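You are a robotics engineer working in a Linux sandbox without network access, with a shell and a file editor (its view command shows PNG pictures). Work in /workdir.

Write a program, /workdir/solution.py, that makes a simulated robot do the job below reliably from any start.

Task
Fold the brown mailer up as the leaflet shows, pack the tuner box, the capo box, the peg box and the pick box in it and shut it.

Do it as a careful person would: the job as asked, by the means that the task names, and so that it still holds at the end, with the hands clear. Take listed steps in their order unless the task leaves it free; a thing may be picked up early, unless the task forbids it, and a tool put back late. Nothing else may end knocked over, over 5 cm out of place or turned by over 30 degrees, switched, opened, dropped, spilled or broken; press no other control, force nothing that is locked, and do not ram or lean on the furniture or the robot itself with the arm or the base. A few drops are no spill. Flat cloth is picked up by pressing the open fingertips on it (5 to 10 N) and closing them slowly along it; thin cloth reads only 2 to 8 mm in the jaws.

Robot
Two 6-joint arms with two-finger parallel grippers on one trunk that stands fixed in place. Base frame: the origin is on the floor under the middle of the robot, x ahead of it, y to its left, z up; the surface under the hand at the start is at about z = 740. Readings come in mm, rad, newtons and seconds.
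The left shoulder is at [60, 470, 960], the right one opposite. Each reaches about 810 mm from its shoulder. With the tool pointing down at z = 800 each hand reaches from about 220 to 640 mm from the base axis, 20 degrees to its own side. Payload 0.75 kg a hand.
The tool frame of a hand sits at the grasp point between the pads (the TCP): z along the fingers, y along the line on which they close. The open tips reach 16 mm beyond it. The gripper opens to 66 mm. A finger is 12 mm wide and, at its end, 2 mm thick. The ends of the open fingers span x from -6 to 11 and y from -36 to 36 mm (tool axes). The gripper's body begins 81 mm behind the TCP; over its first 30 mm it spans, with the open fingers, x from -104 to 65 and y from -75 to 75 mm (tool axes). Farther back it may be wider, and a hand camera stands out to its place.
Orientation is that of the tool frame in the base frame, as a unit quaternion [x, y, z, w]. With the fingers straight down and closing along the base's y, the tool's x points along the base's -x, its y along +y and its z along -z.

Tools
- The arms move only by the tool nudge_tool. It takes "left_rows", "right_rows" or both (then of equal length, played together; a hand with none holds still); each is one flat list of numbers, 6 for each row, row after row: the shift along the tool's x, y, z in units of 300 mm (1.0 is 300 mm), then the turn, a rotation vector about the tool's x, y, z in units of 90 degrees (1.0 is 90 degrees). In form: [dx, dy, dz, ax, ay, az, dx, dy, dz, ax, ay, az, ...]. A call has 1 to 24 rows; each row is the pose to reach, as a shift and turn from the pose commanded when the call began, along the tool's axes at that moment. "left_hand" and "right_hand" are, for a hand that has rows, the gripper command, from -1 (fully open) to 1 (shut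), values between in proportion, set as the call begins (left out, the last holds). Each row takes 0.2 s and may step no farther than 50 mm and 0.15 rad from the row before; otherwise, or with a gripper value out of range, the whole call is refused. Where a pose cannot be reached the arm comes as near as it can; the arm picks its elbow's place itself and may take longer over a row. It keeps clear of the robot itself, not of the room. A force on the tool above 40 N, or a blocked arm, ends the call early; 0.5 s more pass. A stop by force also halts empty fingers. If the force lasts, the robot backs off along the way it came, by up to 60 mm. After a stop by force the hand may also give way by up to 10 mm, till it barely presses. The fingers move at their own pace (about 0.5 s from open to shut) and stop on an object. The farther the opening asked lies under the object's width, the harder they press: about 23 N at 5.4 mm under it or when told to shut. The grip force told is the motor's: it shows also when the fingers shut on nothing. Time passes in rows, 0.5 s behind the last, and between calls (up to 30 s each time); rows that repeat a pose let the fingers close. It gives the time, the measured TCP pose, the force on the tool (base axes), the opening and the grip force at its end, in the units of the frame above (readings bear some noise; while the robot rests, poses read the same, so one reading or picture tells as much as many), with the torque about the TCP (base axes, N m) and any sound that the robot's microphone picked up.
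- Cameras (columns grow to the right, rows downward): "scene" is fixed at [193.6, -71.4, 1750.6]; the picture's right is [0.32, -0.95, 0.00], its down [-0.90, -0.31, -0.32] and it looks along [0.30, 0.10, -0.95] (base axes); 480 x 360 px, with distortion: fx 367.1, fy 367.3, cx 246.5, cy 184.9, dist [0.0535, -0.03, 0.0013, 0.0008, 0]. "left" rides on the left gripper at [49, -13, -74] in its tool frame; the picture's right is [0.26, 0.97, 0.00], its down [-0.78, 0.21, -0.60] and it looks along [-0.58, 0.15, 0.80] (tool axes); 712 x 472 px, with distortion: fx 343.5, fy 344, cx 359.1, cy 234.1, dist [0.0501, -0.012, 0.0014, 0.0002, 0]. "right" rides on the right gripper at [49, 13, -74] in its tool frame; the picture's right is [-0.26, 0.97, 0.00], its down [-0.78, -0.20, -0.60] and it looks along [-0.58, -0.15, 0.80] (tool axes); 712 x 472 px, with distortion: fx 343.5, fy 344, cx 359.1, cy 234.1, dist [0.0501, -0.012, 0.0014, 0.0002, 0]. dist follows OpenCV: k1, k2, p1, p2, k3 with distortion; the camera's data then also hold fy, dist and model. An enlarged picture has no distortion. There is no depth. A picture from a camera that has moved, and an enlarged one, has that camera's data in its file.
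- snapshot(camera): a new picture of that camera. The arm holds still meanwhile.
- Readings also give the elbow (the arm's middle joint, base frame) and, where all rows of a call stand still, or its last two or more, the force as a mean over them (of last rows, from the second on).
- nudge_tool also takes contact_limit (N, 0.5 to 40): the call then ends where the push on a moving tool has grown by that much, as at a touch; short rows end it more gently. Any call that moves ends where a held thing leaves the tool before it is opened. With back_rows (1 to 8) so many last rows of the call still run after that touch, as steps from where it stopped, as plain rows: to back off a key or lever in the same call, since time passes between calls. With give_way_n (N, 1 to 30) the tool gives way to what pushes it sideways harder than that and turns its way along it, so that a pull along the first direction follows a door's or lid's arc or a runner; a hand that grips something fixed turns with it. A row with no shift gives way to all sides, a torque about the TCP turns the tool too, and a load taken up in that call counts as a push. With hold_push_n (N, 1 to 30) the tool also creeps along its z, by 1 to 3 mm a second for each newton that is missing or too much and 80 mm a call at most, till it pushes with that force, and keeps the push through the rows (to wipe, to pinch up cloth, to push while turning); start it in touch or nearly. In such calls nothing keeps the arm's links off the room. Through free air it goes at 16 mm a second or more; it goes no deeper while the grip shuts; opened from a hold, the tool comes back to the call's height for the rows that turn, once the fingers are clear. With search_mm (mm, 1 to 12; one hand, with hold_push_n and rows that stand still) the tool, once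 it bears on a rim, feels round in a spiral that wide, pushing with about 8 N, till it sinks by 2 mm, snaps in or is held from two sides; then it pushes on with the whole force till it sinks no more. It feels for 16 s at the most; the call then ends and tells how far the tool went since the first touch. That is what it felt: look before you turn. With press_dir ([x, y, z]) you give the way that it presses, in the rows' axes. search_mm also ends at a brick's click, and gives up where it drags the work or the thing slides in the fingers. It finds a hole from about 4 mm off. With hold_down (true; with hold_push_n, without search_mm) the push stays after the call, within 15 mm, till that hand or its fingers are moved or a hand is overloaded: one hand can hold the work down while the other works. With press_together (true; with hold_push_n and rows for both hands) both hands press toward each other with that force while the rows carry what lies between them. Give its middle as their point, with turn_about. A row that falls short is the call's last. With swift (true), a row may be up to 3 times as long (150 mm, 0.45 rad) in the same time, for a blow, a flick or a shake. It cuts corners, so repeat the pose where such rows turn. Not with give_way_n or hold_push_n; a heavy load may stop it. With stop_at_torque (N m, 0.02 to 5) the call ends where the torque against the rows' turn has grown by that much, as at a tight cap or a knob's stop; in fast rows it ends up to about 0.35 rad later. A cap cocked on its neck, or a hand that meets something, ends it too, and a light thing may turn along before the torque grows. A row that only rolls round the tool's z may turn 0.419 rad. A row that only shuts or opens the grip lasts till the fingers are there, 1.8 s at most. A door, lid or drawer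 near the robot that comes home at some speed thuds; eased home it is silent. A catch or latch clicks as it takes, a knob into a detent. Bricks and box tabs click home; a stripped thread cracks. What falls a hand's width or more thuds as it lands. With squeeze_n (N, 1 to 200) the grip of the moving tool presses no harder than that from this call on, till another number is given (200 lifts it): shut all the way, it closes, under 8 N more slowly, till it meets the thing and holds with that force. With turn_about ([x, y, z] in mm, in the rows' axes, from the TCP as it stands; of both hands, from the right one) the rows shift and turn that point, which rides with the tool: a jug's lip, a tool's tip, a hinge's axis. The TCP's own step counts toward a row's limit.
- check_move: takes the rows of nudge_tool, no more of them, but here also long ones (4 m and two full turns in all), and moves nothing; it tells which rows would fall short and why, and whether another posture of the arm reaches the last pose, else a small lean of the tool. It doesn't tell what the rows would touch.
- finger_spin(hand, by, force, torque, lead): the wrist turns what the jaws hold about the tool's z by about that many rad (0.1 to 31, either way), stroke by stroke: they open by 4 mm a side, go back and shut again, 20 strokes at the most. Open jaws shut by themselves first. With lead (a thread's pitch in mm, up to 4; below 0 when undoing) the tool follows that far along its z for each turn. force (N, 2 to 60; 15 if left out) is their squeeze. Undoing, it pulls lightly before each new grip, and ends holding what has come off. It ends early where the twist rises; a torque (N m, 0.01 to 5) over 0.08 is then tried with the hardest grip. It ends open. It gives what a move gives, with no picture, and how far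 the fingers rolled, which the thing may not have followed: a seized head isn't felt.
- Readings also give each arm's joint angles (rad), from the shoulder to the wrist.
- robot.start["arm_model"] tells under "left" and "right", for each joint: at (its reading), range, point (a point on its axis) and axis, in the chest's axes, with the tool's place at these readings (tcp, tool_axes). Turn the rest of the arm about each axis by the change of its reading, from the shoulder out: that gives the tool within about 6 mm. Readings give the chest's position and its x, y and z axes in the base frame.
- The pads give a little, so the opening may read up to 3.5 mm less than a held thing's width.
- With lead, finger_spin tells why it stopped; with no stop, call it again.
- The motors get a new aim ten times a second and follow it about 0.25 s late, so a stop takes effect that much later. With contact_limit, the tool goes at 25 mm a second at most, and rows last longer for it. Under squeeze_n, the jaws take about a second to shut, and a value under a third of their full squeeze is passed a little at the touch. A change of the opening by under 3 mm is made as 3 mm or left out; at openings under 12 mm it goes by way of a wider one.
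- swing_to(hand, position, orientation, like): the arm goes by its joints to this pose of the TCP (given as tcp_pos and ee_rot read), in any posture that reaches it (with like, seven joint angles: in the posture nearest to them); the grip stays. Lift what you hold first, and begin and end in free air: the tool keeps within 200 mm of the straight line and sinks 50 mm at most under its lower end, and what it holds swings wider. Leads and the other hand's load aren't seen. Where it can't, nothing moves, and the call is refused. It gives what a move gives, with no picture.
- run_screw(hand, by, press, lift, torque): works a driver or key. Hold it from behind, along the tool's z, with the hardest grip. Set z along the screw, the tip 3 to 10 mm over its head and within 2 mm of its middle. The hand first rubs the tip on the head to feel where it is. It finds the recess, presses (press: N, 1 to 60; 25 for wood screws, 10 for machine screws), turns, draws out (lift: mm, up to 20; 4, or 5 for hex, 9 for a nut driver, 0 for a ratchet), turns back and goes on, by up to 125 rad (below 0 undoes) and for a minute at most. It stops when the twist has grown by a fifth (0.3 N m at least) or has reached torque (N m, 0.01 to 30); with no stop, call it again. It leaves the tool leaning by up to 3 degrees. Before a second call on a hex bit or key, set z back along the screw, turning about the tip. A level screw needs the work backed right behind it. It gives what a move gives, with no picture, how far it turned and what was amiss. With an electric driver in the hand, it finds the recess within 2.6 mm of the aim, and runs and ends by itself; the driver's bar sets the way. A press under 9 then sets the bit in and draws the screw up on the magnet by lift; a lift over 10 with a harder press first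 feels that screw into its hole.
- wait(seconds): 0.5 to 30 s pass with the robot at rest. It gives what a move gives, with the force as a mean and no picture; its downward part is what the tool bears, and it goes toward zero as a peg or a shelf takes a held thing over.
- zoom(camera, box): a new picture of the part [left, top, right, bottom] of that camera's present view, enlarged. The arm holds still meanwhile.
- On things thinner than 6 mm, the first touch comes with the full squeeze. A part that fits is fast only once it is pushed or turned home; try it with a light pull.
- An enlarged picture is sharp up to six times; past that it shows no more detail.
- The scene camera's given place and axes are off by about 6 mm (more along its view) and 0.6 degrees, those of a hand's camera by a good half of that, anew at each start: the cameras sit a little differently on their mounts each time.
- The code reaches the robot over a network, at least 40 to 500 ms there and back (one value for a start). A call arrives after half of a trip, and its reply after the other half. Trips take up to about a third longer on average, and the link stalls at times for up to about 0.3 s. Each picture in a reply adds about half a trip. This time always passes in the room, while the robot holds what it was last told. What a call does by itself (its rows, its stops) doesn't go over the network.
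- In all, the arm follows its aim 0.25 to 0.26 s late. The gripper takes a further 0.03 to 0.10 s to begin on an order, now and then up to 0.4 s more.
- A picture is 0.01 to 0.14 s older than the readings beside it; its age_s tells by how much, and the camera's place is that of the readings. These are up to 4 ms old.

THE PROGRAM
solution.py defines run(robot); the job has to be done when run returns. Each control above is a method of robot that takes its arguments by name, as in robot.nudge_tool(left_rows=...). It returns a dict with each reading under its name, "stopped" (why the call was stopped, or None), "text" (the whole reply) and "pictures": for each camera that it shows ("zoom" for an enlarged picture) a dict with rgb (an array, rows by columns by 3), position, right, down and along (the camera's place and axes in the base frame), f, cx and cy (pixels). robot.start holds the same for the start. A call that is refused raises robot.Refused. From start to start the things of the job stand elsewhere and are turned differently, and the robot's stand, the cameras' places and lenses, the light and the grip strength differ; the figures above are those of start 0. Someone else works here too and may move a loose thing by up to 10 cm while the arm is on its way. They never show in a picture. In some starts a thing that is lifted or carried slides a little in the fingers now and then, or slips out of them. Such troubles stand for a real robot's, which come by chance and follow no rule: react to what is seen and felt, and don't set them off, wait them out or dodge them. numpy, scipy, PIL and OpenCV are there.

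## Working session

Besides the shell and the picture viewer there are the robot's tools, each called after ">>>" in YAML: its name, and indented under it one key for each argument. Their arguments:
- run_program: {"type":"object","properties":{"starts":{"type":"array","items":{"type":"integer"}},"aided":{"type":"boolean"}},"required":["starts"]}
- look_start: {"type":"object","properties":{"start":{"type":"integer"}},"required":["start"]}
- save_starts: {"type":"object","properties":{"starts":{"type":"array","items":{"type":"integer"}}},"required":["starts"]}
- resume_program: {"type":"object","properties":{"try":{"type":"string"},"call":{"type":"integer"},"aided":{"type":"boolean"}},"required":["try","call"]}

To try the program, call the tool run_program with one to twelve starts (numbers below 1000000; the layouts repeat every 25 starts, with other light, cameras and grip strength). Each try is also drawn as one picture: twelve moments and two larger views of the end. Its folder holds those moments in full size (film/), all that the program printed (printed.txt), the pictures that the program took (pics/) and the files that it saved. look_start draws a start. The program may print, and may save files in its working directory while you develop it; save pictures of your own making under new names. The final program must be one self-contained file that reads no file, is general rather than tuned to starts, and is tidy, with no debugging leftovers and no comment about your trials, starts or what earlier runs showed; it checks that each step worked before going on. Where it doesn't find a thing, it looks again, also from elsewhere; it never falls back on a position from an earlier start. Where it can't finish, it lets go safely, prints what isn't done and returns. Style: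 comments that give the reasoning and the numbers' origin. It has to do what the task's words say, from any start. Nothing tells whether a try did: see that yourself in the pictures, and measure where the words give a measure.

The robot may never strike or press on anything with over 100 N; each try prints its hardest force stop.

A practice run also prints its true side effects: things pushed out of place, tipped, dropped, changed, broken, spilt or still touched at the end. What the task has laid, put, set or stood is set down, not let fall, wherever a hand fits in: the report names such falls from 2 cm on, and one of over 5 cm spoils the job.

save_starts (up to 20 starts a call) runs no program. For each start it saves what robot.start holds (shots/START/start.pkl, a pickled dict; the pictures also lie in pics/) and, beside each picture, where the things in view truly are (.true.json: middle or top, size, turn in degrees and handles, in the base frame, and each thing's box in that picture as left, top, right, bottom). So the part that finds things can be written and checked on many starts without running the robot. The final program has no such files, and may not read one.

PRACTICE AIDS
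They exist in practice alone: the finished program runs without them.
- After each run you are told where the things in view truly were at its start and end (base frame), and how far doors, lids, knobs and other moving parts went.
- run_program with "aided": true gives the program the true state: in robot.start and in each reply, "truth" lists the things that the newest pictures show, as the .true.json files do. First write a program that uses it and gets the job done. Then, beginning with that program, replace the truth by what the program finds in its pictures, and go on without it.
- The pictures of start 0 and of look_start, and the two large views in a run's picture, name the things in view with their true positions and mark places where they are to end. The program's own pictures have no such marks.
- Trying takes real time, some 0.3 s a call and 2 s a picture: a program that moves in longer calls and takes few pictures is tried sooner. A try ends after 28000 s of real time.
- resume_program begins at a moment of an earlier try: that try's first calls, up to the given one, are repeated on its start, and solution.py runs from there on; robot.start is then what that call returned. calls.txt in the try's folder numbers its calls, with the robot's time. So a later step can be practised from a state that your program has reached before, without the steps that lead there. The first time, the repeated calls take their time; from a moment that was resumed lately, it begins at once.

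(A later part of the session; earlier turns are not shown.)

```bash
cd /workdir/w; cat src/e_look.py src/f_fold.py
```

```text
from d_see import *
# --------------------------------------------------------------------------
# Looking and calibrating.
# --------------------------------------------------------------------------
POSE = ('x', 'y', 'yaw')

# Views of the flat blank for calibration, as for the left hand: lean of the
# fingers toward the robot and toward the other side (as slopes), roll (rad),
# the camera's distance, and how far left of the middle it looks. They differ
# in every joint and span the postures in which the hands then work.
CALIBRATION_VIEWS = ((0, 0.35, 0, 330, 60), (-0.1, 0.5, 1.5, 280, 30), (0, 1.2, 1.5, 260, 90),
                     (0, 1.4, 0, 260, 90), (0.3, 1.0, 0.4, 260, 20), (-0.5, 0.9, -1.3, 260, 60),
                     (0.3, 0.3, -1.2, 280, 110), (-0.6, 0.1, 2.4, 260, 110))


def find_blank(sight):
    """The flat blank anywhere within reach, by matching its shape on a map of the table."""
    cell, reach = 4.0, 75                       # mm; cells from the middle to the farthest corner
    xs, ys = np.arange(-100, 900, cell), np.arange(-600, 600, cell)
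    ground = np.stack([*np.meshgrid(xs, ys, indexing='ij'), np.full((len(xs), len(ys)), TABLE)], -1)
    brown = sample(sight.brown, project(sight.camera, ground), np.nan)
    brown = np.nan_to_num(np.clip(brown / 0.2, 0, 1) * 2 - 1).astype(np.float32)
    best = -np.inf, None
    for yaw in range(-180, 180, 4):
        shape = np.zeros((2 * reach + 1,) * 2, np.uint8)
        for _, _, _, outline in PANELS.values():
            corners = np.array(outline) @ rot_z(np.radians(yaw))[:2, :2].T / cell + reach
            cv2.fillPoly(shape, [np.round(corners[:, ::-1]).astype(np.int32)], 1)
        # Only a band each side of the outline counts, so the wooden floor gains nothing.
        brush = np.ones((7, 7), np.uint8)
        pattern = 2.0 * shape - cv2.erode(shape, brush) - cv2.dilate(shape, brush)
        score = cv2.matchTemplate(brown, pattern.astype(np.float32), cv2.TM_CCORR)
        i, j = np.unravel_index(score.argmax(), score.shape)
        if score[i, j] > best[0]:
            best = score[i, j], Mailer(x=xs[i + reach], y=ys[j + reach], yaw=float(yaw))
    return refine([sight], best[1], dict(x=10, y=10, yaw=5))


# Corners of the open hand in the tool's axes: fingers, cross bar, and the two cameras.
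HAND_POINTS = np.array([(x, y * s, z) for s in (1, -1) for xs, y, z in (
    ((-4, 9), 36, 16), ((-13, 18), 48, -12), ((-22, 27), 61, -39), ((-24, 24), 77, -76),
    ((66,), 29, -66), ((-104,), 24, -95), ((-104,), 24, -150)) for x in xs], float)
DECK_X, DECK_Z = 175.0, 833.0          # the edge of the robot's own deck


def card_points(mailer):
    """Points all over the panels: every third border mark, and the same drawn halfway in."""
    R, t = panel_poses(mailer)
    middles = np.array([[*np.mean(panel[3], axis=0), 0] for panel in PANELS.values()])
    number, border = np.tile(MARK_PANEL[::3], 2), MARK_AT[::3]
    flat = np.vstack([border, (border + middles[MARK_PANEL[::3]]) / 2])
    return np.einsum('nij,nj->ni', R[number], flat) + t[number]


def hand_gap(pose, width, points):
    """About how far a hand, opened this wide, is from these points, the table and the deck."""
    x, y, z = ((points - pose[0]) @ pose[1]).T
    y, behind = np.abs(y), 16 - z
    parts = ([np.abs(x - 2.5) - 6.5 - 0.33 * behind, y - width / 2 - 2.5 - 0.46 * np.minimum(behind, 66), -behind, behind - 90],
             [np.abs(x) - 32, y - 77, 90 - behind, behind - 240], [np.abs(x + 19) - 85, y - 29, 82 - behind, behind - 170])
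    corners = pose[0] + HAND_POINTS @ pose[1].T
    return min(min(np.max(part, axis=0).min() for part in parts), corners[:, 2].min() - TABLE - 15,
               np.maximum(corners[:, 0] - DECK_X, corners[:, 2] - DECK_Z).min())


class Eyes(Arms):
    """The arms with their cameras and what is known of the mailer."""

    def __init__(self, robot):
        super().__init__(robot)
        self.scene = dict(robot.start['pictures']['scene'])
        self.scene_error = np.zeros(6)
        self.mailer = None

    def free_line(self, arm, goal):
        """Straight in the joints if that clears the mailer; else from above, or by way of the parking place."""
        if self.mailer is None:
            return joint_line(arm.wanted, goal, 120)
        points, start, options = card_points(self.mailer), arm.wanted, []

        def gap(q):
            return hand_gap(arm.pose(q), max(arm.width, 30), points)

        def raised(q, by):
            return arm.joints_for(moved(arm.pose(q), by * UP), q)

        parked, enough = arm.joints_for(PARKED[arm.side]), min(15, gap(start) - 2, gap(goal) - 2)
        for via in ([], [raised(goal, 60)], [raised(start, 60)], [raised(start, 60), raised(goal, 60)],
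                    [parked], [parked, raised(goal, 60)], [raised(start, 60), parked, raised(goal, 60)]):
            if all(q is not None for q in via):
                stops = [start, *via, goal]
                line = np.vstack([joint_line(a, b, 120 // (len(via) + 1)) for a, b in zip(stops, stops[1:])])
                options.append((min(map(gap, line[::2])), line))
                if options[-1][0] >= enough:
                    break
        return max(options, key=lambda option: option[0])[1]

    def overview(self):
        return Sight(shifted(self.robot.snapshot(camera='scene')['pictures']['scene'], self.scene_error))

    def close_view(self, points):
        """An enlarged scene picture that just holds these points."""
        pixels = project(shifted(self.scene, self.scene_error), points)
        size = np.array(self.scene['rgb'].shape[1::-1], float)
        middle = (pixels.max(0) + pixels.min(0)) / 2
        half = size / 2 * np.clip(((np.ptp(pixels, axis=0) + 12) / size).max(), 1 / 6, 1)
        middle = np.clip(middle, half, size - half)
        box = [int(round(v)) for v in (*(middle - half), *(middle + half))]
        return Sight(shifted(self.robot.zoom(camera='scene', box=box)['pictures']['zoom'], self.scene_error))

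    def mailer_view(self, mailer=None, names=PANELS):
        placed = (mailer or self.mailer).placed()
        return self.close_view([placed[n][0] @ [*p, 0] + placed[n][1] for n in names for p in PANELS[n][3]])

    def hand_view(self, side):
        arm = self.arm[side]
        return Sight(arm.camera(self.robot.snapshot(camera=arm.name)['pictures'][arm.name]))

    def look_for_blank(self):
        """Find the flat blank with the scene camera. Returns the close view too."""
        for _ in range(3):
            rough = find_blank(self.overview())
            sight = self.mailer_view(rough)
            located = locate_camera(sight, rough)
            if located:
                return refine([sight], rough, dict(x=10, y=10, yaw=5)), sight
            self.park()
        raise Trouble('the flat mailer was not found')

    def calibration_views(self, side, blank):
        arm, views = self.arm[side], []
        for back, across, roll, distance, v in CALIBRATION_VIEWS:
            R = frame([-back, -side * across, -1], [0, 1, 0]) @ rot_z(side * roll)
            eye = blank.point([20, 0, 0]) + [0, side * v, 0] - distance * R @ unit([-0.35, 0, 0.93])
            eye[0] = max(eye[0], 270)           # off the robot's deck
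            p = eye - R @ arm.mount[0]
            p[2] = max(p[2], TABLE + 100)
            while (q := arm.joints_for((p, R))) is None or q[2] < 0.6:
                p += [-3, 10 * side, 0]         # back toward the shoulder till the elbow is bent
                if abs(p[1]) > 400:
                    break
            else:
                self.swing({side: [(p, R)]})
                sight = self.hand_view(side)
                located = locate_camera(sight, blank)
                if located:
                    # Edge noise of half a pixel, plus what the arm model can't explain.
                    spread = np.linalg.inv(located[1]) / 4 + np.diag([0.3] * 3 + [0.001] * 3) ** 2
                    views.append((arm, arm.q.copy(), located[0], np.linalg.cholesky(np.linalg.inv(spread)).T))
        self.park(side)
        return views

    def calibrate(self):
        """Use the flat blank as a target to find the errors of both arms and all cameras."""
        n = len(ERROR_SPREAD)
        spread = np.r_[ERROR_SPREAD, ERROR_SPREAD, 12, 12, 0.02]
        for _ in range(4):
            blank, sight = self.look_for_blank()
            views = {side: self.calibration_views(side, blank) for side in HAND}
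            after, _ = self.look_for_blank()
            if max(abs(after[k] - blank[k]) for k in POSE) > 1 or min(map(len, views.values())) < 5:
                continue                        # it was moved meanwhile, or badly seen
            middle = blank.point([0, 0, 0])

            def corrected(camera, x):
                """A camera located against the blank, when the blank truly lies x[-3:] farther."""
                lever = camera['position'] - middle
                return shifted(camera, np.r_[rot_z(x[-1]) @ lever - lever + [x[-3], x[-2], 0], 0, 0, x[-1]])

            def misses(x):
                out = [x / spread]
                for arm, q, located, weight in views[LEFT] + views[RIGHT]:
                    model = arm.camera({}, q, x[:n] if arm.side == LEFT else x[n:2 * n])
                    seen = corrected(located, x)
                    out.append(weight @ np.r_[model['position'] - seen['position'],
                                              rotvec(view_axes(model) @ view_axes(seen).T)])
                return np.concatenate(out)

            fit = least_squares(misses, 0 * spread, x_scale=spread, loss='soft_l1', f_scale=3, max_nfev=12)
            if np.median(np.abs(fit.fun[len(spread):])) > 2:
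                continue
            x = fit.x
            self.arm[LEFT].errors, self.arm[RIGHT].errors = x[:n], x[n:2 * n]
            seen, told = corrected(locate_camera(sight, blank)[0], x), sight.camera
            self.scene_error = np.r_[seen['position'] - told['position'], rotvec(view_axes(seen) @ view_axes(told).T)]
            self.mailer = blank.but(x=blank['x'] + x[-3], y=blank['y'] + x[-2], yaw=blank['yaw'] + np.degrees(x[-1]))
            return
        raise Trouble('the arms could not be calibrated on the flat mailer')


from e_look import *
# --------------------------------------------------------------------------
# Folding. Poses are given in the mailer's axes as for the left hand.
# --------------------------------------------------------------------------
U, V = np.array([1.0, 0, 0]), np.array([0, 1.0, 0])
OPEN, SHUT = 66.0, 0.0
TIP = np.array([2.5, 0, 16])           # the shut fingertips, in the tool's axes
SLIDING = 0.5                          # friction of card on the table
LEVEL, PRESS = -2.5, -13 * UP          # the jaws' tilt with one tip on the card, one on the table
FOR_FRONT = dict(x=350.0, y=45.0, yaw=-10.0)
FOR_BACK = dict(x=360.0, y=20.0, yaw=2.0)


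def finger(width, which=1):
    """The inner edge of one fingertip, in the tool's axes."""
    return TIP + [0, which * width / 2, 0]


def leaning(out, back=0.0, jaws=V):
    """Fingers down, the wrist leaning `out` degrees to the hand's side and `back` toward the robot."""
    return frame([sin(back) / cos(back), -sin(out) / cos(out), -1], jaws)


class Folder(Eyes):

    def at(self, side, uvz, R, tip=TIP, push=NO_PUSH):
        return self.mailer.tcp(side, uvz, R, tip, np.asarray(push, float))

    def slide(self, goal):
        """Drag the mailer with a fingertip each side; they grip it better than the table does."""
        R, press = leaning(30), 4.0
        self.swing({s: [self.at(s, (0, 122, 70), R)] for s in HAND}, jaws={s: SHUT for s in HAND})
        self.move({s: [self.at(s, (0, 122, z), R, push=-f * UP) for z, f in ((10, 0), (CARD, 0), (CARD, press))] for s in HAND})
        start, ways = self.mailer, {s: [] for s in HAND}
        for t in np.linspace(0, 1, 6):
            self.mailer = start.but(**{k: start[k] + t * (goal[k] - start[k]) for k in POSE})
            for s in HAND:
                ways[s].append(self.at(s, (0, 122, CARD), R, push=-press * UP))
        for s, way in ways.items():
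            steps = np.diff([pose.p for pose in way], axis=0)
            ways[s] = [Pose(p, R, push + SLIDING * press * step / (np.linalg.norm(step) + 0.1))
                       for (p, R, push), step in zip(way, [steps[0], *steps])]
        self.move(ways, step=8)
        R = leaning(30)
        self.move({s: [self.at(s, (0, 122, z), R) for z in (CARD, 10, 70)] for s in HAND})

    def track(self, **spread):
        sight = self.mailer_view()
        self.mailer = refine([sight], self.mailer, dict(dict(x=5, y=5, yaw=3), **spread), (12, 8, 5, 3, 3))
        return sight

    def shift(self, by):
        """The mailer has been dragged this far along its own axes."""
        x, y, _ = self.mailer.point(by)
        self.mailer = self.mailer.but(x=x, y=y)

    def note(self, side, tag='', tip=TIP):
        pass

    def hold(self, side, u, v, out=45, force=7):
        """Pin the mailer down with shut fingertips."""
        R = leaning(out)
        self.swing({side: [self.at(side, (u, v, 50), R)]}, jaws={side: SHUT})
        self.move({side: [self.at(side, (u, v, z), R, push=-f * UP) for z, f in ((10, 0), (CARD + 1, 0), (CARD + 1, force))]})

    def lift_off(self, side, by=50):
        p, R, _ = self.arm[side].aim()
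        self.move({side: [(p, R), (p + 12 * UP, R), (p + by * UP, R)]})

    def tip_at(self, side, tip=TIP):
        """Where a tool point is, in the mailer's axes as for the left hand."""
        p, R = self.arm[side].pose()
        return self.mailer.local(p + R @ (tip * [1, side, 1])) * [1, side, 1]

    def pinch_pose(self, side, pinned, out, tilt, width, push=NO_PUSH, roll=1, back=0):
        """The inner fingertip at `pinned`, the outer one farther out and `tilt` degrees up."""
        jaws = out * cos(tilt) + UP * sin(tilt)
        R = frame((out * sin(tilt) - UP * cos(tilt)) * cos(back) + U * sin(back), roll * jaws)
        return self.at(side, pinned + jaws * (width + 2) / 2, R, push=push)

    def take_edge(self, side, crease, out, r, roll, back, most):
        """One fingertip pressed down just behind a flat panel's crease, the other against its cut edge.

        Returns where the first one is. `most` is the tilt that the hand has to be able to reach from there."""
        pinned, wide, snug = np.array([*crease, CARD]) - 5 * out, r + 9, r + 3

        def pose(by, tilt, width, push=NO_PUSH):
            return self.pinch_pose(side, pinned + by, out, tilt, width, push, roll, back)

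        way = [pose(z * UP, -4, wide, -f * UP) for z, f in ((80, 0), (10, 0), (1.5, 0), (1.5, 2.5))]
        self.swing({side: way + [pose(0, most, wide - 20)]}, jaws={side: wide})
        self.move({side: way[1:]})
        self.note(side, 'down')
        # Under a firm press the tips can't slide, so the edge is sought first, 4 mm beyond where it should be.
        self.move({side: [pose(1.5 * UP - 4 * out, -4, snug, -2.5 * UP - 2 * out)] * 2}, step=3, jaws={side: snug}, squeeze_n=8.5)
        self.note(side, 'at edge')
        pinned += out * ((self.tip_at(side) - pinned) @ out - self.arm[side].width / 2 - 1)
        self.move({side: [pose(0, LEVEL, snug, PRESS - 2 * out)]})
        self.note(side, 'pressed')
        return pinned

    def raise_panel(self, side, crease, out, r, angle=0, roll=1, stages=5):
        """Work a panel up until it stands between the shut jaws of one hand."""
        arm, level, press = self.arm[side], LEVEL, PRESS

        def tilt(first, last, width, push, **options):
            steps = np.linspace(first, last, 2 + int(abs(last - first) / 8))[1:]
            self.move({side: [self.pinch_pose(side, pinned, out, t, width, push, roll) for t in steps]}, **options)

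        pinned = self.take_edge(side, crease, out, r, roll, 0, 54)
        for _ in range(stages):
            self.grip({side: r - 12 if angle < 8 else SHUT}, squeeze_n=8.5 if angle < 28 else 14)
            self.grip({side: r - 12 if angle < 8 else SHUT})
            self.note(side, 'pinched')
            width = arm.width
            if width < 35:
                break
            if width > r - 6:
                pinned = pinned + out * ((self.tip_at(side) - pinned) @ out - width / 2 - 1)
            tilt(level, 54, width, press - 3 * out, turn=0.05)
            self.note(side, 'up')
            if arm.width < (r - 14 if angle < 8 else 1):
                return False
            width = arm.width
            tilt(54, 25, width, 0.8 * press, turn=0.05)
            tilt(25, level, min(width + 8, OPEN), 0.8 * press, jaws={side: min(width + 8, OPEN)})
            self.move({side: [self.arm[side].aim()._replace(push=press)]})
            self.note(side, 'level')
            angle += 18
        else:
            return True
        self.move({side: [self.pinch_pose(side, pinned, out, level, CARD, press, roll)]}, squeeze_n=200, step=3)
        self.note(side, 'shut')
        return True

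    def fork_pose(self, side, crease, out, angle, r=10, push=NO_PUSH, roll=-1, mailer=None):
        """The jaws astride a panel that stands at this angle, their tips r from its crease."""
        radial = out * cos(angle) + UP * sin(angle)
        R = frame(-radial, roll * (out * sin(angle) - UP * cos(angle)))
        return (mailer or self.mailer).tcp(side, np.array([*crease, HINGE_Z]) + r * radial, R, TIP, np.array(push, float))

    def lid_grip(self, mailer, push=NO_PUSH, short=0, pitch=0, tip=TIP, at=(WALL_U + 88, 72)):
        """The right hand astride the side edge of the lid, near its crease."""
        R = frame(-(V * cos(26) + U * sin(26)) * cos(pitch) - UP * sin(pitch), UP)
        return mailer.riding(RIGHT, 'lid', at, R, tip + [0, 0, short], mailer.axes() @ push)

    def fold_front(self):
        if not self.raise_panel(LEFT, (-WALL_U, 60), -U, 56.5, roll=-1):
            raise Trouble('front')
        at = self.tip_at(LEFT)
        self.move({LEFT: [self.fork_pose(LEFT, at[:2], -U, a, at[2] + 1.5, -8 * UP) for a in (95, 105, 115, 125, 132, 138)]})
        self.note(LEFT, 'fork')
        self.move({LEFT: [self.fork_pose(LEFT, at[:2], -U, a, at[2] + 1.5, -3 * UP) for a in (125, 110, 95, 82)]}, turn=0.1)
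        self.mailer['front'] = 70
        self.note(LEFT, 'forked')
        self.track(x=10, y=10, yaw=5, front=10)
        self.overfold_front()

    def overfold_front(self):
        """One fingertip pins the floor while the other presses the wall down toward it."""
        def pose(tilt, width, press, z=0):
            return self.pinch_pose(LEFT, np.array([-5, 60, CARD + z]), -U, tilt, width, -press * UP, -1)

        self.move({LEFT: [moved(self.arm[LEFT].aim(), 8 * UP)]}, jaws={LEFT: OPEN})
        self.move({LEFT: [pose(0, OPEN, 0, 7), pose(0, OPEN, 0), pose(0, OPEN, 10), pose(18, OPEN, 10), pose(36, OPEN, 10)]}, step=8)
        self.note(LEFT, 'tilted', finger(68, 1))
        for width in (52, 39, 29):
            self.move({LEFT: [pose(36, width, 10)]}, step=3, jaws={LEFT: width}, squeeze_n=200)
            self.note(LEFT, 'closed', finger(width + 2, 1))
        tilt = 36
        for _ in range(3):
            u, _, z = self.tip_at(LEFT, finger(self.arm[LEFT].width + 2, -1))
            short = 145 - np.degrees(np.arctan2(z - CARD, -WALL_U - u))
            print('short', short)
            if short < 2:
                break
            width, tilt = width - 3.5, tilt - np.clip(short - 5, -3, 3)
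            self.move({LEFT: [pose(tilt, width, 11)]}, step=3, jaws={LEFT: width})
            self.note(LEFT, 'more', finger(width + 2, 1))
        self.robot.wait(seconds=8)
        self.note(LEFT, 'held', finger(width + 2, 1))
        self.move({LEFT: [pose(36, 46, 8)]}, step=4, jaws={LEFT: 46})
        self.move({LEFT: [pose(30, OPEN, 8), pose(15, OPEN, 8), pose(0, OPEN, 6), pose(0, OPEN, 0), pose(0, OPEN, 0, 6)]}, jaws={LEFT: OPEN})
        self.mailer['front'] = 87
        self.note(LEFT, 'released', finger(68, 1))
        self.track(x=10, y=10, yaw=5, front=6)
        self.move({LEFT: [self.fork_pose(LEFT, (-WALL_U, 60), -U, 88, 5)]})
        self.grip({LEFT: SHUT})
        self.note(LEFT, 'gripped')

    def fold_back(self):
        self.shift((self.tip_at(LEFT)[0] + WALL_U) * U)
        at, start = self.tip_at(LEFT), self.mailer

        def fork(angle, lift=0, push=NO_PUSH, r=0):
            p, R, push = self.fork_pose(LEFT, at[:2], -U, angle, at[2] - HINGE_Z + r, push)
            return Pose(p + lift * UP, R, push)

        def scoop(v):
            return self.lid_grip(start, pitch=36, tip=finger(50, -1) - [0, 5, 0], at=(WALL_U + 88 + (v - 72) * 0.3, v))

        def carry(pitch, push=NO_PUSH, **state):
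            self.mailer = start.but(**state)
            return self.lid_grip(self.mailer, push, pitch=pitch, tip=finger(50, -1) + [0, 1.5, 0], at=(WALL_U + 88, 68))

        self.move({LEFT: [fork(90), fork(92, 60, UP)]}, step=6)
        self.note(LEFT, 'lifted')
        p, R, _ = scoop(145)
        self.swing({RIGHT: [(p + 70 * UP, R)] + [self.lid_grip(start.but(back=a)) for a in (30, 60, 90, 120)]}, jaws={RIGHT: 50})
        self.move({RIGHT: [scoop(145), scoop(100)]}, step=6)
        self.note(RIGHT, 'under', finger(50, -1))
        self.move({LEFT: [fork(86)], RIGHT: [carry(10, tipped=19)]}, step=5, turn=0.05)
        self.note(RIGHT, 'carried', finger(50, -1))
        self.grip({LEFT: 34})
        self.move({LEFT: [fork(88, r=80)]})
        R = leaning(8, 27, -V)
        self.swing({LEFT: [start.tcp(LEFT, (15, -10, z), R, TIP) for z in (110, 0)]}, jaws={LEFT: SHUT})
        self.move({LEFT: [start.tcp(LEFT, (15, -10, 30), R, TIP)]})
        self.note(LEFT, 'over')
        for tipped, back, force in ((12, 15, 5), (6, 30, 7), (0, 48, 9)):
            way = {RIGHT: [carry(6, 2 * UP, tipped=tipped, back=back)],
                   LEFT: [start.tcp(LEFT, (15, -10, CARD + 72 * sin(tipped)), R, TIP, -force * UP)]}
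            self.move(way, step=4)
            self.note(LEFT, 'break'); self.note(RIGHT, 'break', finger(50, -1))
        self.mailer = start.but(back=56)
        self.move({RIGHT: [self.lid_grip(self.mailer)]}, step=8, jaws={RIGHT: SHUT}, squeeze_n=200)
        self.note(RIGHT, 'gripped')
        if not 1 < self.arm[RIGHT].width < 6:
            raise Trouble('lid missed')
        for a, f in ((66, 1), (76, 2), (86, 4), (96, 6)):
            self.mailer = start.but(back=a)
            self.move({RIGHT: [self.lid_grip(self.mailer, np.array([-2.5, 1, -f]))],
                       LEFT: [start.tcp(LEFT, (15, -10, CARD), R, TIP, np.array([1, -1, -9]))]}, step=6, turn=0.05)
            self.note(RIGHT, 'up')
        drag = np.array([-2, 0, -6])
        self.move({RIGHT: [self.lid_grip(self.mailer, drag)],
                   LEFT: [start.tcp(LEFT, at, R, TIP) for at in ((15, -10, CARD), (11, -10, 15), (-20, 20, 120))]})
        self.park(LEFT)
        self.note(RIGHT, 'alone')
        for back in (106, 116, 126, 136, 146):
            t = min(1, (back - 96) / 30)
            self.mailer = start.but(back=back, **{k: start[k] + t * (FOR_BACK[k] - start[k]) for k in ('y', 'yaw')})
            self.move({RIGHT: [self.lid_grip(self.mailer, drag, pitch=(106 - back) / 5)]}, step=6, turn=0.05)
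            self.note(RIGHT, 'drag')
        self.overview(); self.note(RIGHT, 'drag')
        self.robot.wait(seconds=8)
        self.move({RIGHT: [self.lid_grip(self.mailer.but(back=a), drag * (a - 85) / 50) for a in (130, 115, 100, 87)]})
        self.note(RIGHT, 'back')
        self.mailer['back'] = 86
        self.grip({RIGHT: 30})
        self.move({RIGHT: [self.lid_grip(self.mailer, short=75)]})
        self.note(RIGHT, 'off')
```

```bash
cd /workdir/w; cat src/g_sides.py src/h_boxes.py
```

```text
from f_fold import *
# --------------------------------------------------------------------------
# The ears and the rolled side walls.
# --------------------------------------------------------------------------
PIN = np.array([-11.0, 24.0, 0.0])
ALONG = -3.0


def spot(panel, flat, **angles):
    """Where a point of the flat blank gets to at these fold angles, in the mailer's axes."""
    R, t = Mailer(angles).placed()[panel]
    return R @ flat + t - TABLE * UP


def side_folds(outer, rolled, tag='L'):
    top = rolled * (0.2 + rolled / 600)
    return {'outer' + tag: outer, 'top' + tag: top, 'inner' + tag: rolled - top}


def on_inner_wall(outer, rolled, r, depth=-CARD / 2):
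    """A point on the outside of the left inner wall, r from its crease, and the way a finger pushes there."""
    flat, folds = np.array([ALONG, INNER_V + r, depth]), side_folds(outer, rolled)
    at = spot('innerL', flat, **folds)
    return at, spot('innerL', flat + UP, **folds) - at


class Sides(Folder):

    def pin(self, side):
        """Hold the mailer down on its floor, from above and clear of all walls."""
        R = leaning(15, 5, -V)
        way = [self.at(side, PIN + by, R, push=-f * UP)
               for by, f in (([-6, 30, 130], 0), (15 * UP, 0), (CARD * UP, 0), (CARD * UP, 9))]
        self.swing({side: way}, jaws={side: SHUT})
        self.move({side: way[1:]}, step=14)

    def unpin(self, side):
        now, out = self.arm[side].aim(), self.mailer.axes() @ [-6, 30 * side, 130]
        self.move({side: [moved(now, by) for by in (0, 12 * UP, out)]}, step=20)

    def ear_way(self, side, wall):
        """The way in to an ear, its sweep, and the way out."""
        ear = wall + 'earL'
        if wall == 'front':
            u, jaws, leans = -WALL_U - 27, U, ((0, 47, -3), (150, 45, -5))
        else:
            u, jaws, leans = WALL_U + 30, -V, ((0, 45, -25), (60, 48, 10), (110, 42, 33), (150, 38, 38))
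        angles, outs, backs = np.array(leans).T

        def pose(angle, gap=3, push=0):
            flat = np.array([u, EAR_V + 38, -CARD / 2 - gap])
            folds = {wall: self.mailer[wall], ear: angle}
            at = spot(ear, flat, **folds)
            R = leaning(np.interp(angle, angles, outs), np.interp(angle, angles, backs), jaws)
            return self.at(side, at, R, push=push * (spot(ear, flat + UP, **folds) - at))

        back = [pose(a) for a in (130, 110, 90, 72)]
        return ([withdrawn(pose(0, 25), 70), pose(0, 25)], [pose(a, push=1.5) for a in np.linspace(0, 156, 9)],
                back + [withdrawn(back[-1], 70)])

    def fold_ears(self, side):
        ways = {wall: self.ear_way(side, wall) for wall in ('front', 'back')}
        self.swing({side: [pose for way in ways.values() for part in way for pose in part]}, jaws={side: SHUT})
        for wall, (way_in, sweep, way_out) in ways.items():
            self.move({side: way_in}, step=16, turn=0.1)
            self.note(side, 'at ear')
            self.move({side: sweep}, step=8)
            self.note(side, 'ear')
            self.robot.wait(seconds=6)
            self.mailer[wall + 'ear' + TAG[side]] = 89
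            self.mailer[wall] = 70
            self.move({side: way_out}, step=14)

    def stand_walls(self, side):
        """Folding the ears has pushed the end walls outward: push them upright again."""
        ways = {}
        for wall, sign, R, v, r in (('back', 1, leaning(45, -25, -V), 108, 108), ('front', -1, leaning(47, -3, U), 76, 40)):
            flat = np.array([sign * (WALL_U + r), v, 0])
            far, near = (self.at(side, spot(wall, flat - gap * UP, **{wall: angle}), R, push=-f * sign * U)
                         for angle, gap, f in ((66, 28 + 3 * sign, 0), (93, 3, 3)))
            ways[wall] = [withdrawn(far, 105 + 25 * sign), far, near, far, withdrawn(far, 80)]
        self.swing({side: ways['back'] + ways['front']}, jaws={side: SHUT})
        for wall, way in ways.items():
            self.move({side: way[:2]}, step=16, turn=0.1)
            self.note(side, 'behind wall')
            self.mailer[wall] = 90
            self.move({side: way[2:3]}, step=6)
            self.note(side, 'stood')
            self.mailer[wall] = 86
            self.move({side: way[3:]}, step=16)

    def crease_inner_wall(self, side, times=2):
        """Pinch the flat inner wall between its crease and its edge and tilt it, so that it stays ajar."""
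        r = EDGE_V - INNER_V

        def pose(tilt, width, push=PRESS, z=0):
            return self.pinch_pose(side, pinned + z * UP, V, tilt, width, push, -1, 9)

        pinned, wide = self.take_edge(side, (ALONG, INNER_V), V, r, -1, 9, 28), r + 6
        for _ in range(times):
            self.grip({side: r - 12}, squeeze_n=8.5)
            self.note(side, 'pinched')
            width = self.arm[side].width
            self.move({side: [pose(t, width, PRESS - 3 * V) for t in (8, 18, 28)]}, turn=0.05)
            self.note(side, 'up')
            if self.arm[side].width < r - 9:
                raise Trouble('the inner wall slipped from the fingers')
            self.move({side: [pose(t, wide) for t in (12, LEVEL)]}, jaws={side: wide})
            self.note(side, 'level')
        off = [pose(LEVEL, wide + 4, NO_PUSH, z) for z in (0, 50)]
        self.move({side: off + [moved(off[1], self.mailer.axes() @ [0, 50 * side, 60])]}, step=20, jaws={side: OPEN})
        self.mailer.update(side_folds(0, 10, TAG[side]))

    def raise_side(self, side):
        """Get a finger under the inner wall, grip its edge and raise the whole side by it."""
        width, lean = 26, 47
        lower, R = finger(width + 2, 1), leaning(lean, 0, V)
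        plant = [self.at(side, (ALONG, EDGE_V + v, z), R, lower, -f * UP) for v, z, f in ((20, 60, 0), (7, 9, 0), (7, 1.5, 0), (7, 1.5, 2))]

        def held(outer, rolled, push=NO_PUSH, short=0):
            return self.at(side, on_inner_wall(outer, rolled, 45 + short, 0)[0], leaning(min(90 - outer - rolled, lean), 0, V), push=push)

        folds = ((20, 26), (38, 26), (55, 26), (66, 26))
        self.swing({side: plant + [held(*f) for f in folds]}, jaws={side: width})
        self.move({side: plant[1:]})
        self.note(side, 'planted', lower)
        over, pinned = self.mailer.axes() @ V * side, self.arm[-side].aim()
        self.move({-side: [moved(pinned, by * over, pinned.push + f * over) for by, f in ((0, 5), (16, 5), (15, 0))]}, step=4)
        self.note(-side, 'dragged')
        self.mailer['x'] += 16 * over[0]
        self.mailer['y'] += 16 * over[1]
        self.mailer.update(side_folds(6, 18, TAG[side]))
        self.move({side: [moved(plant[-1], 3 * UP, 2 * UP - over), self.at(side, on_inner_wall(6, 18, 43)[0], R, lower, UP - V)]}, step=6)
        self.note(side, 'under', lower)
        self.mailer.update(side_folds(8, 28, TAG[side]))
        self.grip({side: SHUT}, squeeze_n=200)
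        self.note(side, 'gripped')
        if self.arm[side].width < 1:
            raise Trouble('the fingers did not get under the inner wall')
        for f in folds:
            self.mailer.update(side_folds(*f, TAG[side]))
            self.move({side: [held(*f, 2 * on_inner_wall(*f, 45)[1])]}, step=8)
            self.note(side, 'raised')
        self.robot.wait(seconds=3)
        self.mailer.update(side_folds(35, 15, TAG[side]))
        self.move({side: [held(50, 20), held(38, 16)]})
        self.grip({side: 30})
        self.move({side: [held(38, 16, short=50)]}, step=15)
        self.note(side, 'let go')

    def roll_side(self, side):
        def stage(outer, rolled, r, lean, gap, push=2.5):
            """The inner fingertip on the inner wall, the outer one `gap` off the outer wall."""
            at, normal = on_inner_wall(outer, rolled, r)
            width = min((OUTER_V + CARD / 2 + gap - at[1]) / cos(lean) - 2, 58)
            return self.at(side, at, leaning(lean, 9, -V), finger(width + 2, 1), push * normal), width

        sweep = [(outer, rolled, 44, min(8 + outer / 5, 25), 99)
                 for outer, rolled in ((40, 22), (57, 26), (74, 28), (87, 32), (90, 46), (90, 62), (90, 80))]
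        behind = self.at(side, (ALONG, 210, 45), leaning(13, 9, -V), finger(60, 1))
        self.swing({side: [withdrawn(behind, 70), behind] + [stage(*s)[0] for s in sweep] + [self.at(side, (ALONG, 90, 12), leaning(-4, 9, -V))]}, jaws={side: 58})
        self.move({side: [behind]}, step=14)
        self.note(side, 'behind', finger(60, 1))
        for s in sweep:
            self.mailer.update(side_folds(*s[:2], TAG[side]))
            self.move({side: [stage(*s)[0]]}, step=8)
            self.note(side, 'roll', finger(60, 1))
        for s in ((90, 95, 42, 25, 1), (90, 112, 41, 21, 0), (90, 130, 40, 16, 0), None, (90, 150, 42, 7, 0)):
            if s is None:
                self.unpin(-side)
                self.park(-side)
                continue
            pose, width = stage(*s)
            self.mailer.update(side_folds(*s[:2], TAG[side]))
            self.move({side: [pose]}, step=5, jaws={side: width}, squeeze_n=200)
            self.note(side, 'pinch', finger(width + 2, 1))
            if self.arm[side].pose()[0][2] > pose.p[2] + 8:
                raise Trouble('jam')
        self.seat_tabs(side)

    def seat_tabs(self, side):
        """Squeeze the double wall low down, so that its tabs ride over the floor, then press them into their slots."""
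        def pose(width, z, lean=0, press=0):
            return self.at(side, (ALONG, OUTER_V - width / 2, z), leaning(lean, 9, -V), push=-press * UP)

        self.heard = []
        for width in (36, 25, 17):
            self.move({side: [pose(width, 9, 3)]}, step=4, jaws={side: width})
            self.note(side, 'low')
        self.mailer.update(side_folds(90, 180, TAG[side]))
        for _ in range(5):
            self.move({side: [pose(8.5, 10, 4)]}, step=4, jaws={side: SHUT})
            self.grip({side: SHUT})
            self.note(side, 'shut')
            self.move({side: [pose(8.5, 9, 4, 20), pose(8.5, 9, -4, 23), pose(8.5, 9, -4, 23)]}, turn=0.03)
            self.note(side, 'pressed')
            self.move({side: [pose(8.5, 10, 0)]})
            self.grip({side: 20})
            self.note(side, 'opened')
            if self.heard.count('click') >= 2:
                break
        self.move({side: [pose(8.5, 85)]}, step=14)
        self.note(side, 'off')
from g_sides import *
# --------------------------------------------------------------------------
# The four boxes. Each has its size and a colour of its own: a direction
# (degrees) in the plane of log(red / green) and log(green / blue), how far
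# that may stray, and the least distance from grey. The mailer's brown lies
# at 50 to 68 degrees.
# --------------------------------------------------------------------------
BOXES = {'tuner box': ((34, 58, 20), -138, 22, 0.3), 'pick box': ((34, 52, 18), 83, 12, 0.45),
         'peg box': ((34, 58, 20), 146, 22, 0.22), 'capo box': ((34, 52, 18), 7, 16, 0.4)}
FAN = np.array([[cos(a), sin(a)] for a in range(0, 360, 15)])
CUBE = np.array([[u, v, z] for u in (-0.5, 0.5) for v in (-0.5, 0.5) for z in (-0.5, 0.5)])


class Box(namedtuple('Box', 'middle yaw size')):
    """A box at rest; its longer level edge runs along its own v."""

    def axes(self):
        return rot_z(np.radians(self.yaw))

    def corners(self):
        return self.middle + (CUBE * self.size) @ self.axes().T


def find_box(sight, name, floor=TABLE, tolerance=0.8):
    """Fit a box's outline to the patch of its colour. Returns None if no patch fits.

    A tolerance of 3 also accepts a box that is half hidden, and only places it roughly."""
    (short, long, thin), hue, stray, least = BOXES[name]
    camera = sight.camera
    a, b = np.moveaxis(-np.diff(np.log(sight.colour + 0.025), axis=2), 2, 0)
    mask = (np.abs(wrap(np.arctan2(b, a) - np.radians(hue))) < np.radians(stray)) & (np.hypot(a, b) > least)
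    mask = cv2.medianBlur((mask & (sight.colour.max(2) > 0.15)).astype(np.uint8), 3)
    # The print cuts the patch into pieces; join them.
    _, labels, stats, _ = cv2.connectedComponentsWithStats(cv2.dilate(mask, np.ones((7, 7), np.uint8)))
    best, found = tolerance, None
    for label in 1 + np.argsort(-stats[1:, cv2.CC_STAT_AREA])[:3]:
        pixels = np.argwhere((labels == label) & (mask > 0))[:, ::-1]
        extent = (pixels @ FAN.T).max(0) + 0.3
        ray = view_axes(camera) @ [*(pixels.mean(0) - [camera['cx'], camera['cy']]), camera['f']]
        mm = (floor + thin / 2 - camera['position'][2]) / ray[2]            # the size of a pixel there
        guess = camera['position'] + mm * ray
        if mm < 0 or len(pixels) * mm ** 2 < 300 or not (150 < guess[0] < 850 and abs(guess[1]) < 600):
            continue
        for size, doubt in (((short, long, thin), 1), ((thin, long, short), 1.6), ((thin, short, long), 1.6)):
            def box(x):
                return Box(np.array([x[0], x[1], floor + size[2] / 2]), x[2], np.array(size, float))

            def misses(x):
                return mm * ((project(camera, box(x).corners()) @ FAN.T).max(0) + x[3] - extent)

            start = min(([*guess[:2], yaw, 0] for yaw in range(-90, 90, 15)), key=lambda x: np.abs(misses(x)).sum())
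            fit = least_squares(misses, start, loss='soft_l1', bounds=([-np.inf] * 3 + [-1.5], [np.inf] * 3 + [1.5]))
            miss = np.abs(fit.fun).mean() * doubt / (1.2 + 0.3 * mm)
            if miss < best:
                best, found = miss, box(fit.x)
    find_box.miss = best
    return found


def holding(box, R, up=0, push=NO_PUSH):
    """The fingertips 10 mm below the top of a box, or `up` higher; R is given in the box's axes."""
    axes = box.axes() @ R
    return Pose(box.middle + (box.size[2] / 2 - 10 + up) * UP - axes @ TIP, axes, push)


def packing_axes(u):
    """The farther back a place in the mailer lies, the more the hand has to lean away from the standing lid."""
    return leaning(0, np.interp(u, (-15, 26), (7, 29)), -V)


class Packer(Sides):

    def __init__(self, robot):
        super().__init__(robot)
        self.boxes, self.packed = {}, []

    def is_clear(self, pose):
        """Does the open hand keep off the robot's deck, the leaflet and the erected mailer?"""
        points = pose.p + HAND_POINTS @ pose.R.T
        u, v, z = self.mailer.local(points).T
        mailer = (np.abs(u) < 62) & (np.abs(v) < 100) & (z < 66) | (np.abs(u - 60) < 14) & (np.abs(v) < 135) & (z < 220)
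        deck = (points[:, 0] < DECK_X + 15) & (points[:, 2] < DECK_Z + 15)
        # The leaflet leans back from just behind the farthest things.
        leaflet = points[:, 0] > max(620, pose.p[0] + 40) + 0.4 * (points[:, 2] - TABLE)
        return not (deck | leaflet | mailer & (self.mailer['back'] > 45)).any()

    def search_box(self, name):
        """Roughly where a box is: by the scene camera, else by the hands' cameras from several places."""
        box = find_box(self.overview(), name, tolerance=3)
        for place in (None, (230, 300, 1030), (420, 260, 1030), (300, 60, 1040), (260, 520, 1030)):
            for side in HAND:
                if box is None and place:
                    self.swing({side: [(np.array(place) * [1.0, side, 1], DOWN)]})
                    box = find_box(self.hand_view(side), name, tolerance=3) or find_box(self.overview(), name, tolerance=3)
                    self.park(side)
                elif box is None:
                    box = find_box(self.hand_view(side), name, tolerance=3)
        if box is None:
            raise Trouble('the %s was not found' % name)
        return box

    def choose_grip(self, side, box, grips, route):
        """The first of the grips (a turn of the box's axes, the tool's axes in them) that allows the whole route."""
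        for turn, R in grips:
            turned = box._replace(yaw=box.yaw + turn)
            grasp = holding(turned, R)
            way = [withdrawn(grasp, 80), withdrawn(grasp, 30), grasp, *route(turned, R)]
            q = self.arm[side].joints_for(grasp)
            if q is not None and q[2] > 0.45 and self.is_clear(grasp) and self.arm[side].posture_for(way) is not None:
                return (turn, R), way
        return None, None

    def take_box(self, side, name, box, grips, route):
        """Look at the box from close by, then grip it. Returns the poses of its route, or None if that failed."""
        arm = self.arm[side]
        for looks in range(5):
            grip, way = self.choose_grip(side, box, grips, route)
            if way is None:
                return None
            grips, across = [grip] + grips, box.size @ np.abs(grip[1][:, 1])
            if looks and steps_between(arm.aim(), way[0], 15, 0.25) == 1 and arm.can_follow(arm.wanted, [arm.aim()] + way):
                break
            self.swing({side: way}, jaws={side: OPEN})
            seen = find_box(self.hand_view(side), name, tolerance=3)
            if seen is None:
                return None
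            box = seen._replace(yaw=box.yaw + (seen.yaw - box.yaw + 90) % 180 - 90)
            self.note(side, 'sees %s %s %.0f miss %.2f' % (name, box.middle, box.yaw, find_box.miss))
        else:
            return None
        self.move({side: way[1:3]}, step=12)
        self.note(side, 'down')
        if arm.pose()[0][2] < way[2].p[2] + 5:             # no fingertip has landed on it
            self.grip({side: SHUT}, squeeze_n=200)
            self.note(side, 'gripped')
            if abs(arm.width + 1 - across) < 4:
                return way[3:]
        self.let_go(side, OPEN)
        return None

    def let_go(self, side, width):
        self.grip({side: width})
        now = self.arm[side].aim()
        self.move({side: [moved(now, 0), withdrawn(now, 80)]}, step=16)

    def carry_box(self, side, route):
        """Take the gripped box along its route and set it down. Returns whether it stayed in the fingers."""
        width = self.arm[side].width
        for part, step in ((route[:-2], 22), (route[-2:], 10)):
            self.move({side: part}, step=step, turn=0.11)
            self.note(side, 'carried')
            if self.arm[side].width < width - 6:
                self.let_go(side, OPEN)
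                return False
        self.let_go(side, min(width + (5 if width > 45 else 12), OPEN))
        return True

    def set_aside(self, name, box):
        """Move a box to its side of the table, out of the panels' way and within easy reach."""
        side = LEFT if box.middle[1] > 0 else RIGHT
        spots = [np.array([x, y * side, box.middle[2]]) for y in (405, 490) for x in (400, 500)]
        spot = next(p for p in spots if all(np.linalg.norm(p - b.middle) > 78 for n, b in self.boxes.items() if n != name))

        def route(start, R):
            end = start._replace(middle=spot, yaw=180 * np.round(start.yaw / 180))
            return [holding(start, R, 30), holding(end, R, 30), holding(end, R, 8), holding(end, R, 0, -1.5 * UP)]

        # Across the box is the safer grip; leaning back adds reach.
        grips = [(turn, rot_z(np.radians(way)) @ leaning(0, back, jaws))
                 for back in (0, 18, 30, 37, 42) for way in (90, 0) for jaws in (V, -V) for turn in (0, 180)]
        way = self.take_box(side, name, box, grips, route)
        done = way is not None and self.carry_box(side, way)
        self.park(side)
        if done:
            self.boxes[name] = box._replace(middle=spot, yaw=0)
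        return done

    def clear_table(self):
        """The panels and the hands that fold them need the table up to 345 mm each side."""
        self.boxes = {name: self.search_box(name) for name in BOXES}
        for name in sorted(BOXES, key=lambda n: self.boxes[n].middle[0]):
            for attempt in range(5):
                if attempt:
                    self.boxes[name] = self.search_box(name)
                x, y, _ = self.boxes[name].middle
                if abs(y) > 345 and x < 540 or self.set_aside(name, self.boxes[name]):
                    break
            else:
                raise Trouble('the %s could not be moved out of the way' % name)

    def put_in(self, side, name, box, u, v):
        """Set a box down in the mailer, its long edges along v. Returns whether that worked."""
        R = packing_axes(u)
        # Only if a box has slipped and fallen into this place does the next one go on top of it.
        under = [self.mailer.local(self.boxes[n].corners()) for n in self.packed]
        floor = max([CARD] + [c[:, 2].max() for c in under if (c[:, :2].min(0) < [u + 15, v + 26]).all() and (c[:, :2].max(0) > [u - 15, v - 26]).all()])

        def route(start, R):
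            def over(u, v, z, push=NO_PUSH):
                middle = self.mailer.point([u, v, z + start.size[2] / 2])
                return holding(start._replace(middle=middle, yaw=self.mailer['yaw']), R, 0, push)

            return [holding(start, R, 78), over(-30, 150 * side, 78), over(u - 5, v, 75), over(u, v, floor + 25), over(u, v, floor, -1.5 * UP)]

        way = self.take_box(side, name, box, [(0, R), (180, R)], route)
        if way is None or not self.carry_box(side, way):
            return False
        told = box._replace(middle=self.mailer.point([u, v, floor + box.size[2] / 2]), yaw=self.mailer['yaw'])
        self.boxes[name] = find_box(self.hand_view(side), name, TABLE + floor) or told
        self.note(side, 'put %s at %s miss %.2f' % (name, self.mailer.local(self.boxes[name].middle), find_box.miss))
        return True

    def push_box(self, side, name, goal):
        """Push a packed box along v with the shut fingertips, which fit in closer to a wall than open ones."""
        box = self.boxes[name]
        u, v, z = self.mailer.local(box.middle)
        R, way = packing_axes(u), np.sign(goal - v)

        def behind(v, gap, push=0):
            return self.at(side, (u, side * (v - way * (box.size[1] / 2 + 6.5 + gap)), z + 1), R, push=push * side * way * V)

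        self.move({side: [withdrawn(behind(v, 8), 40), behind(v, 8)]}, step=14, jaws={side: SHUT})
        self.move({side: [behind(goal, 0, 0.3)]}, step=6)
        self.note(side, 'pushed')
        self.move({side: [behind(goal, 6), withdrawn(behind(goal, 6), 85)]}, step=16)
        self.boxes[name] = box._replace(middle=self.mailer.point([u, goal, z]))

    def leave(self, side):
        """Park a hand; from over the mailer it first goes out past the front of the standing lid."""
        p, R, _ = self.arm[side].aim()
        if np.abs(self.mailer.local(p)[:2]).max() < 150:
            self.move({side: [(self.mailer.point([-35, 150 * side, 125]), R)]}, step=25)
        self.park(side)

    def is_inside(self, box):
        return (np.abs(self.mailer.local(box.middle)[:2]) < [WALL_U - 8, OUTER_V - 15]).all()

    def pack(self):
        """Two rows of two. Open fingers only fit near the middle, so a row's first box is then pushed outward."""
        for u, v, goal in ((26, 17, 41), (26, -22, None), (-15, -17, -41), (-15, 22, None)):
            name = max((n for n in BOXES if n not in self.packed), key=lambda n: (self.boxes[n].middle[1] * v > 0, self.boxes[n].middle[0]))
            for attempt in range(6):
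                box = self.boxes[name] = self.search_box(name) if attempt else self.boxes[name]
                if self.is_inside(box):
                    break
                side = LEFT if box.middle[1] > 0 else RIGHT
                if attempt in (2, 4) or box.middle[0] > 600:
                    self.set_aside(name, box)
                    continue
                done = self.put_in(side, name, box, u, v)
                if done and goal:
                    self.push_box(side, name, goal)
                self.leave(side)
                if done:
                    break
            else:
                raise Trouble('the %s could not be packed' % name)
            self.packed.append(name)
```

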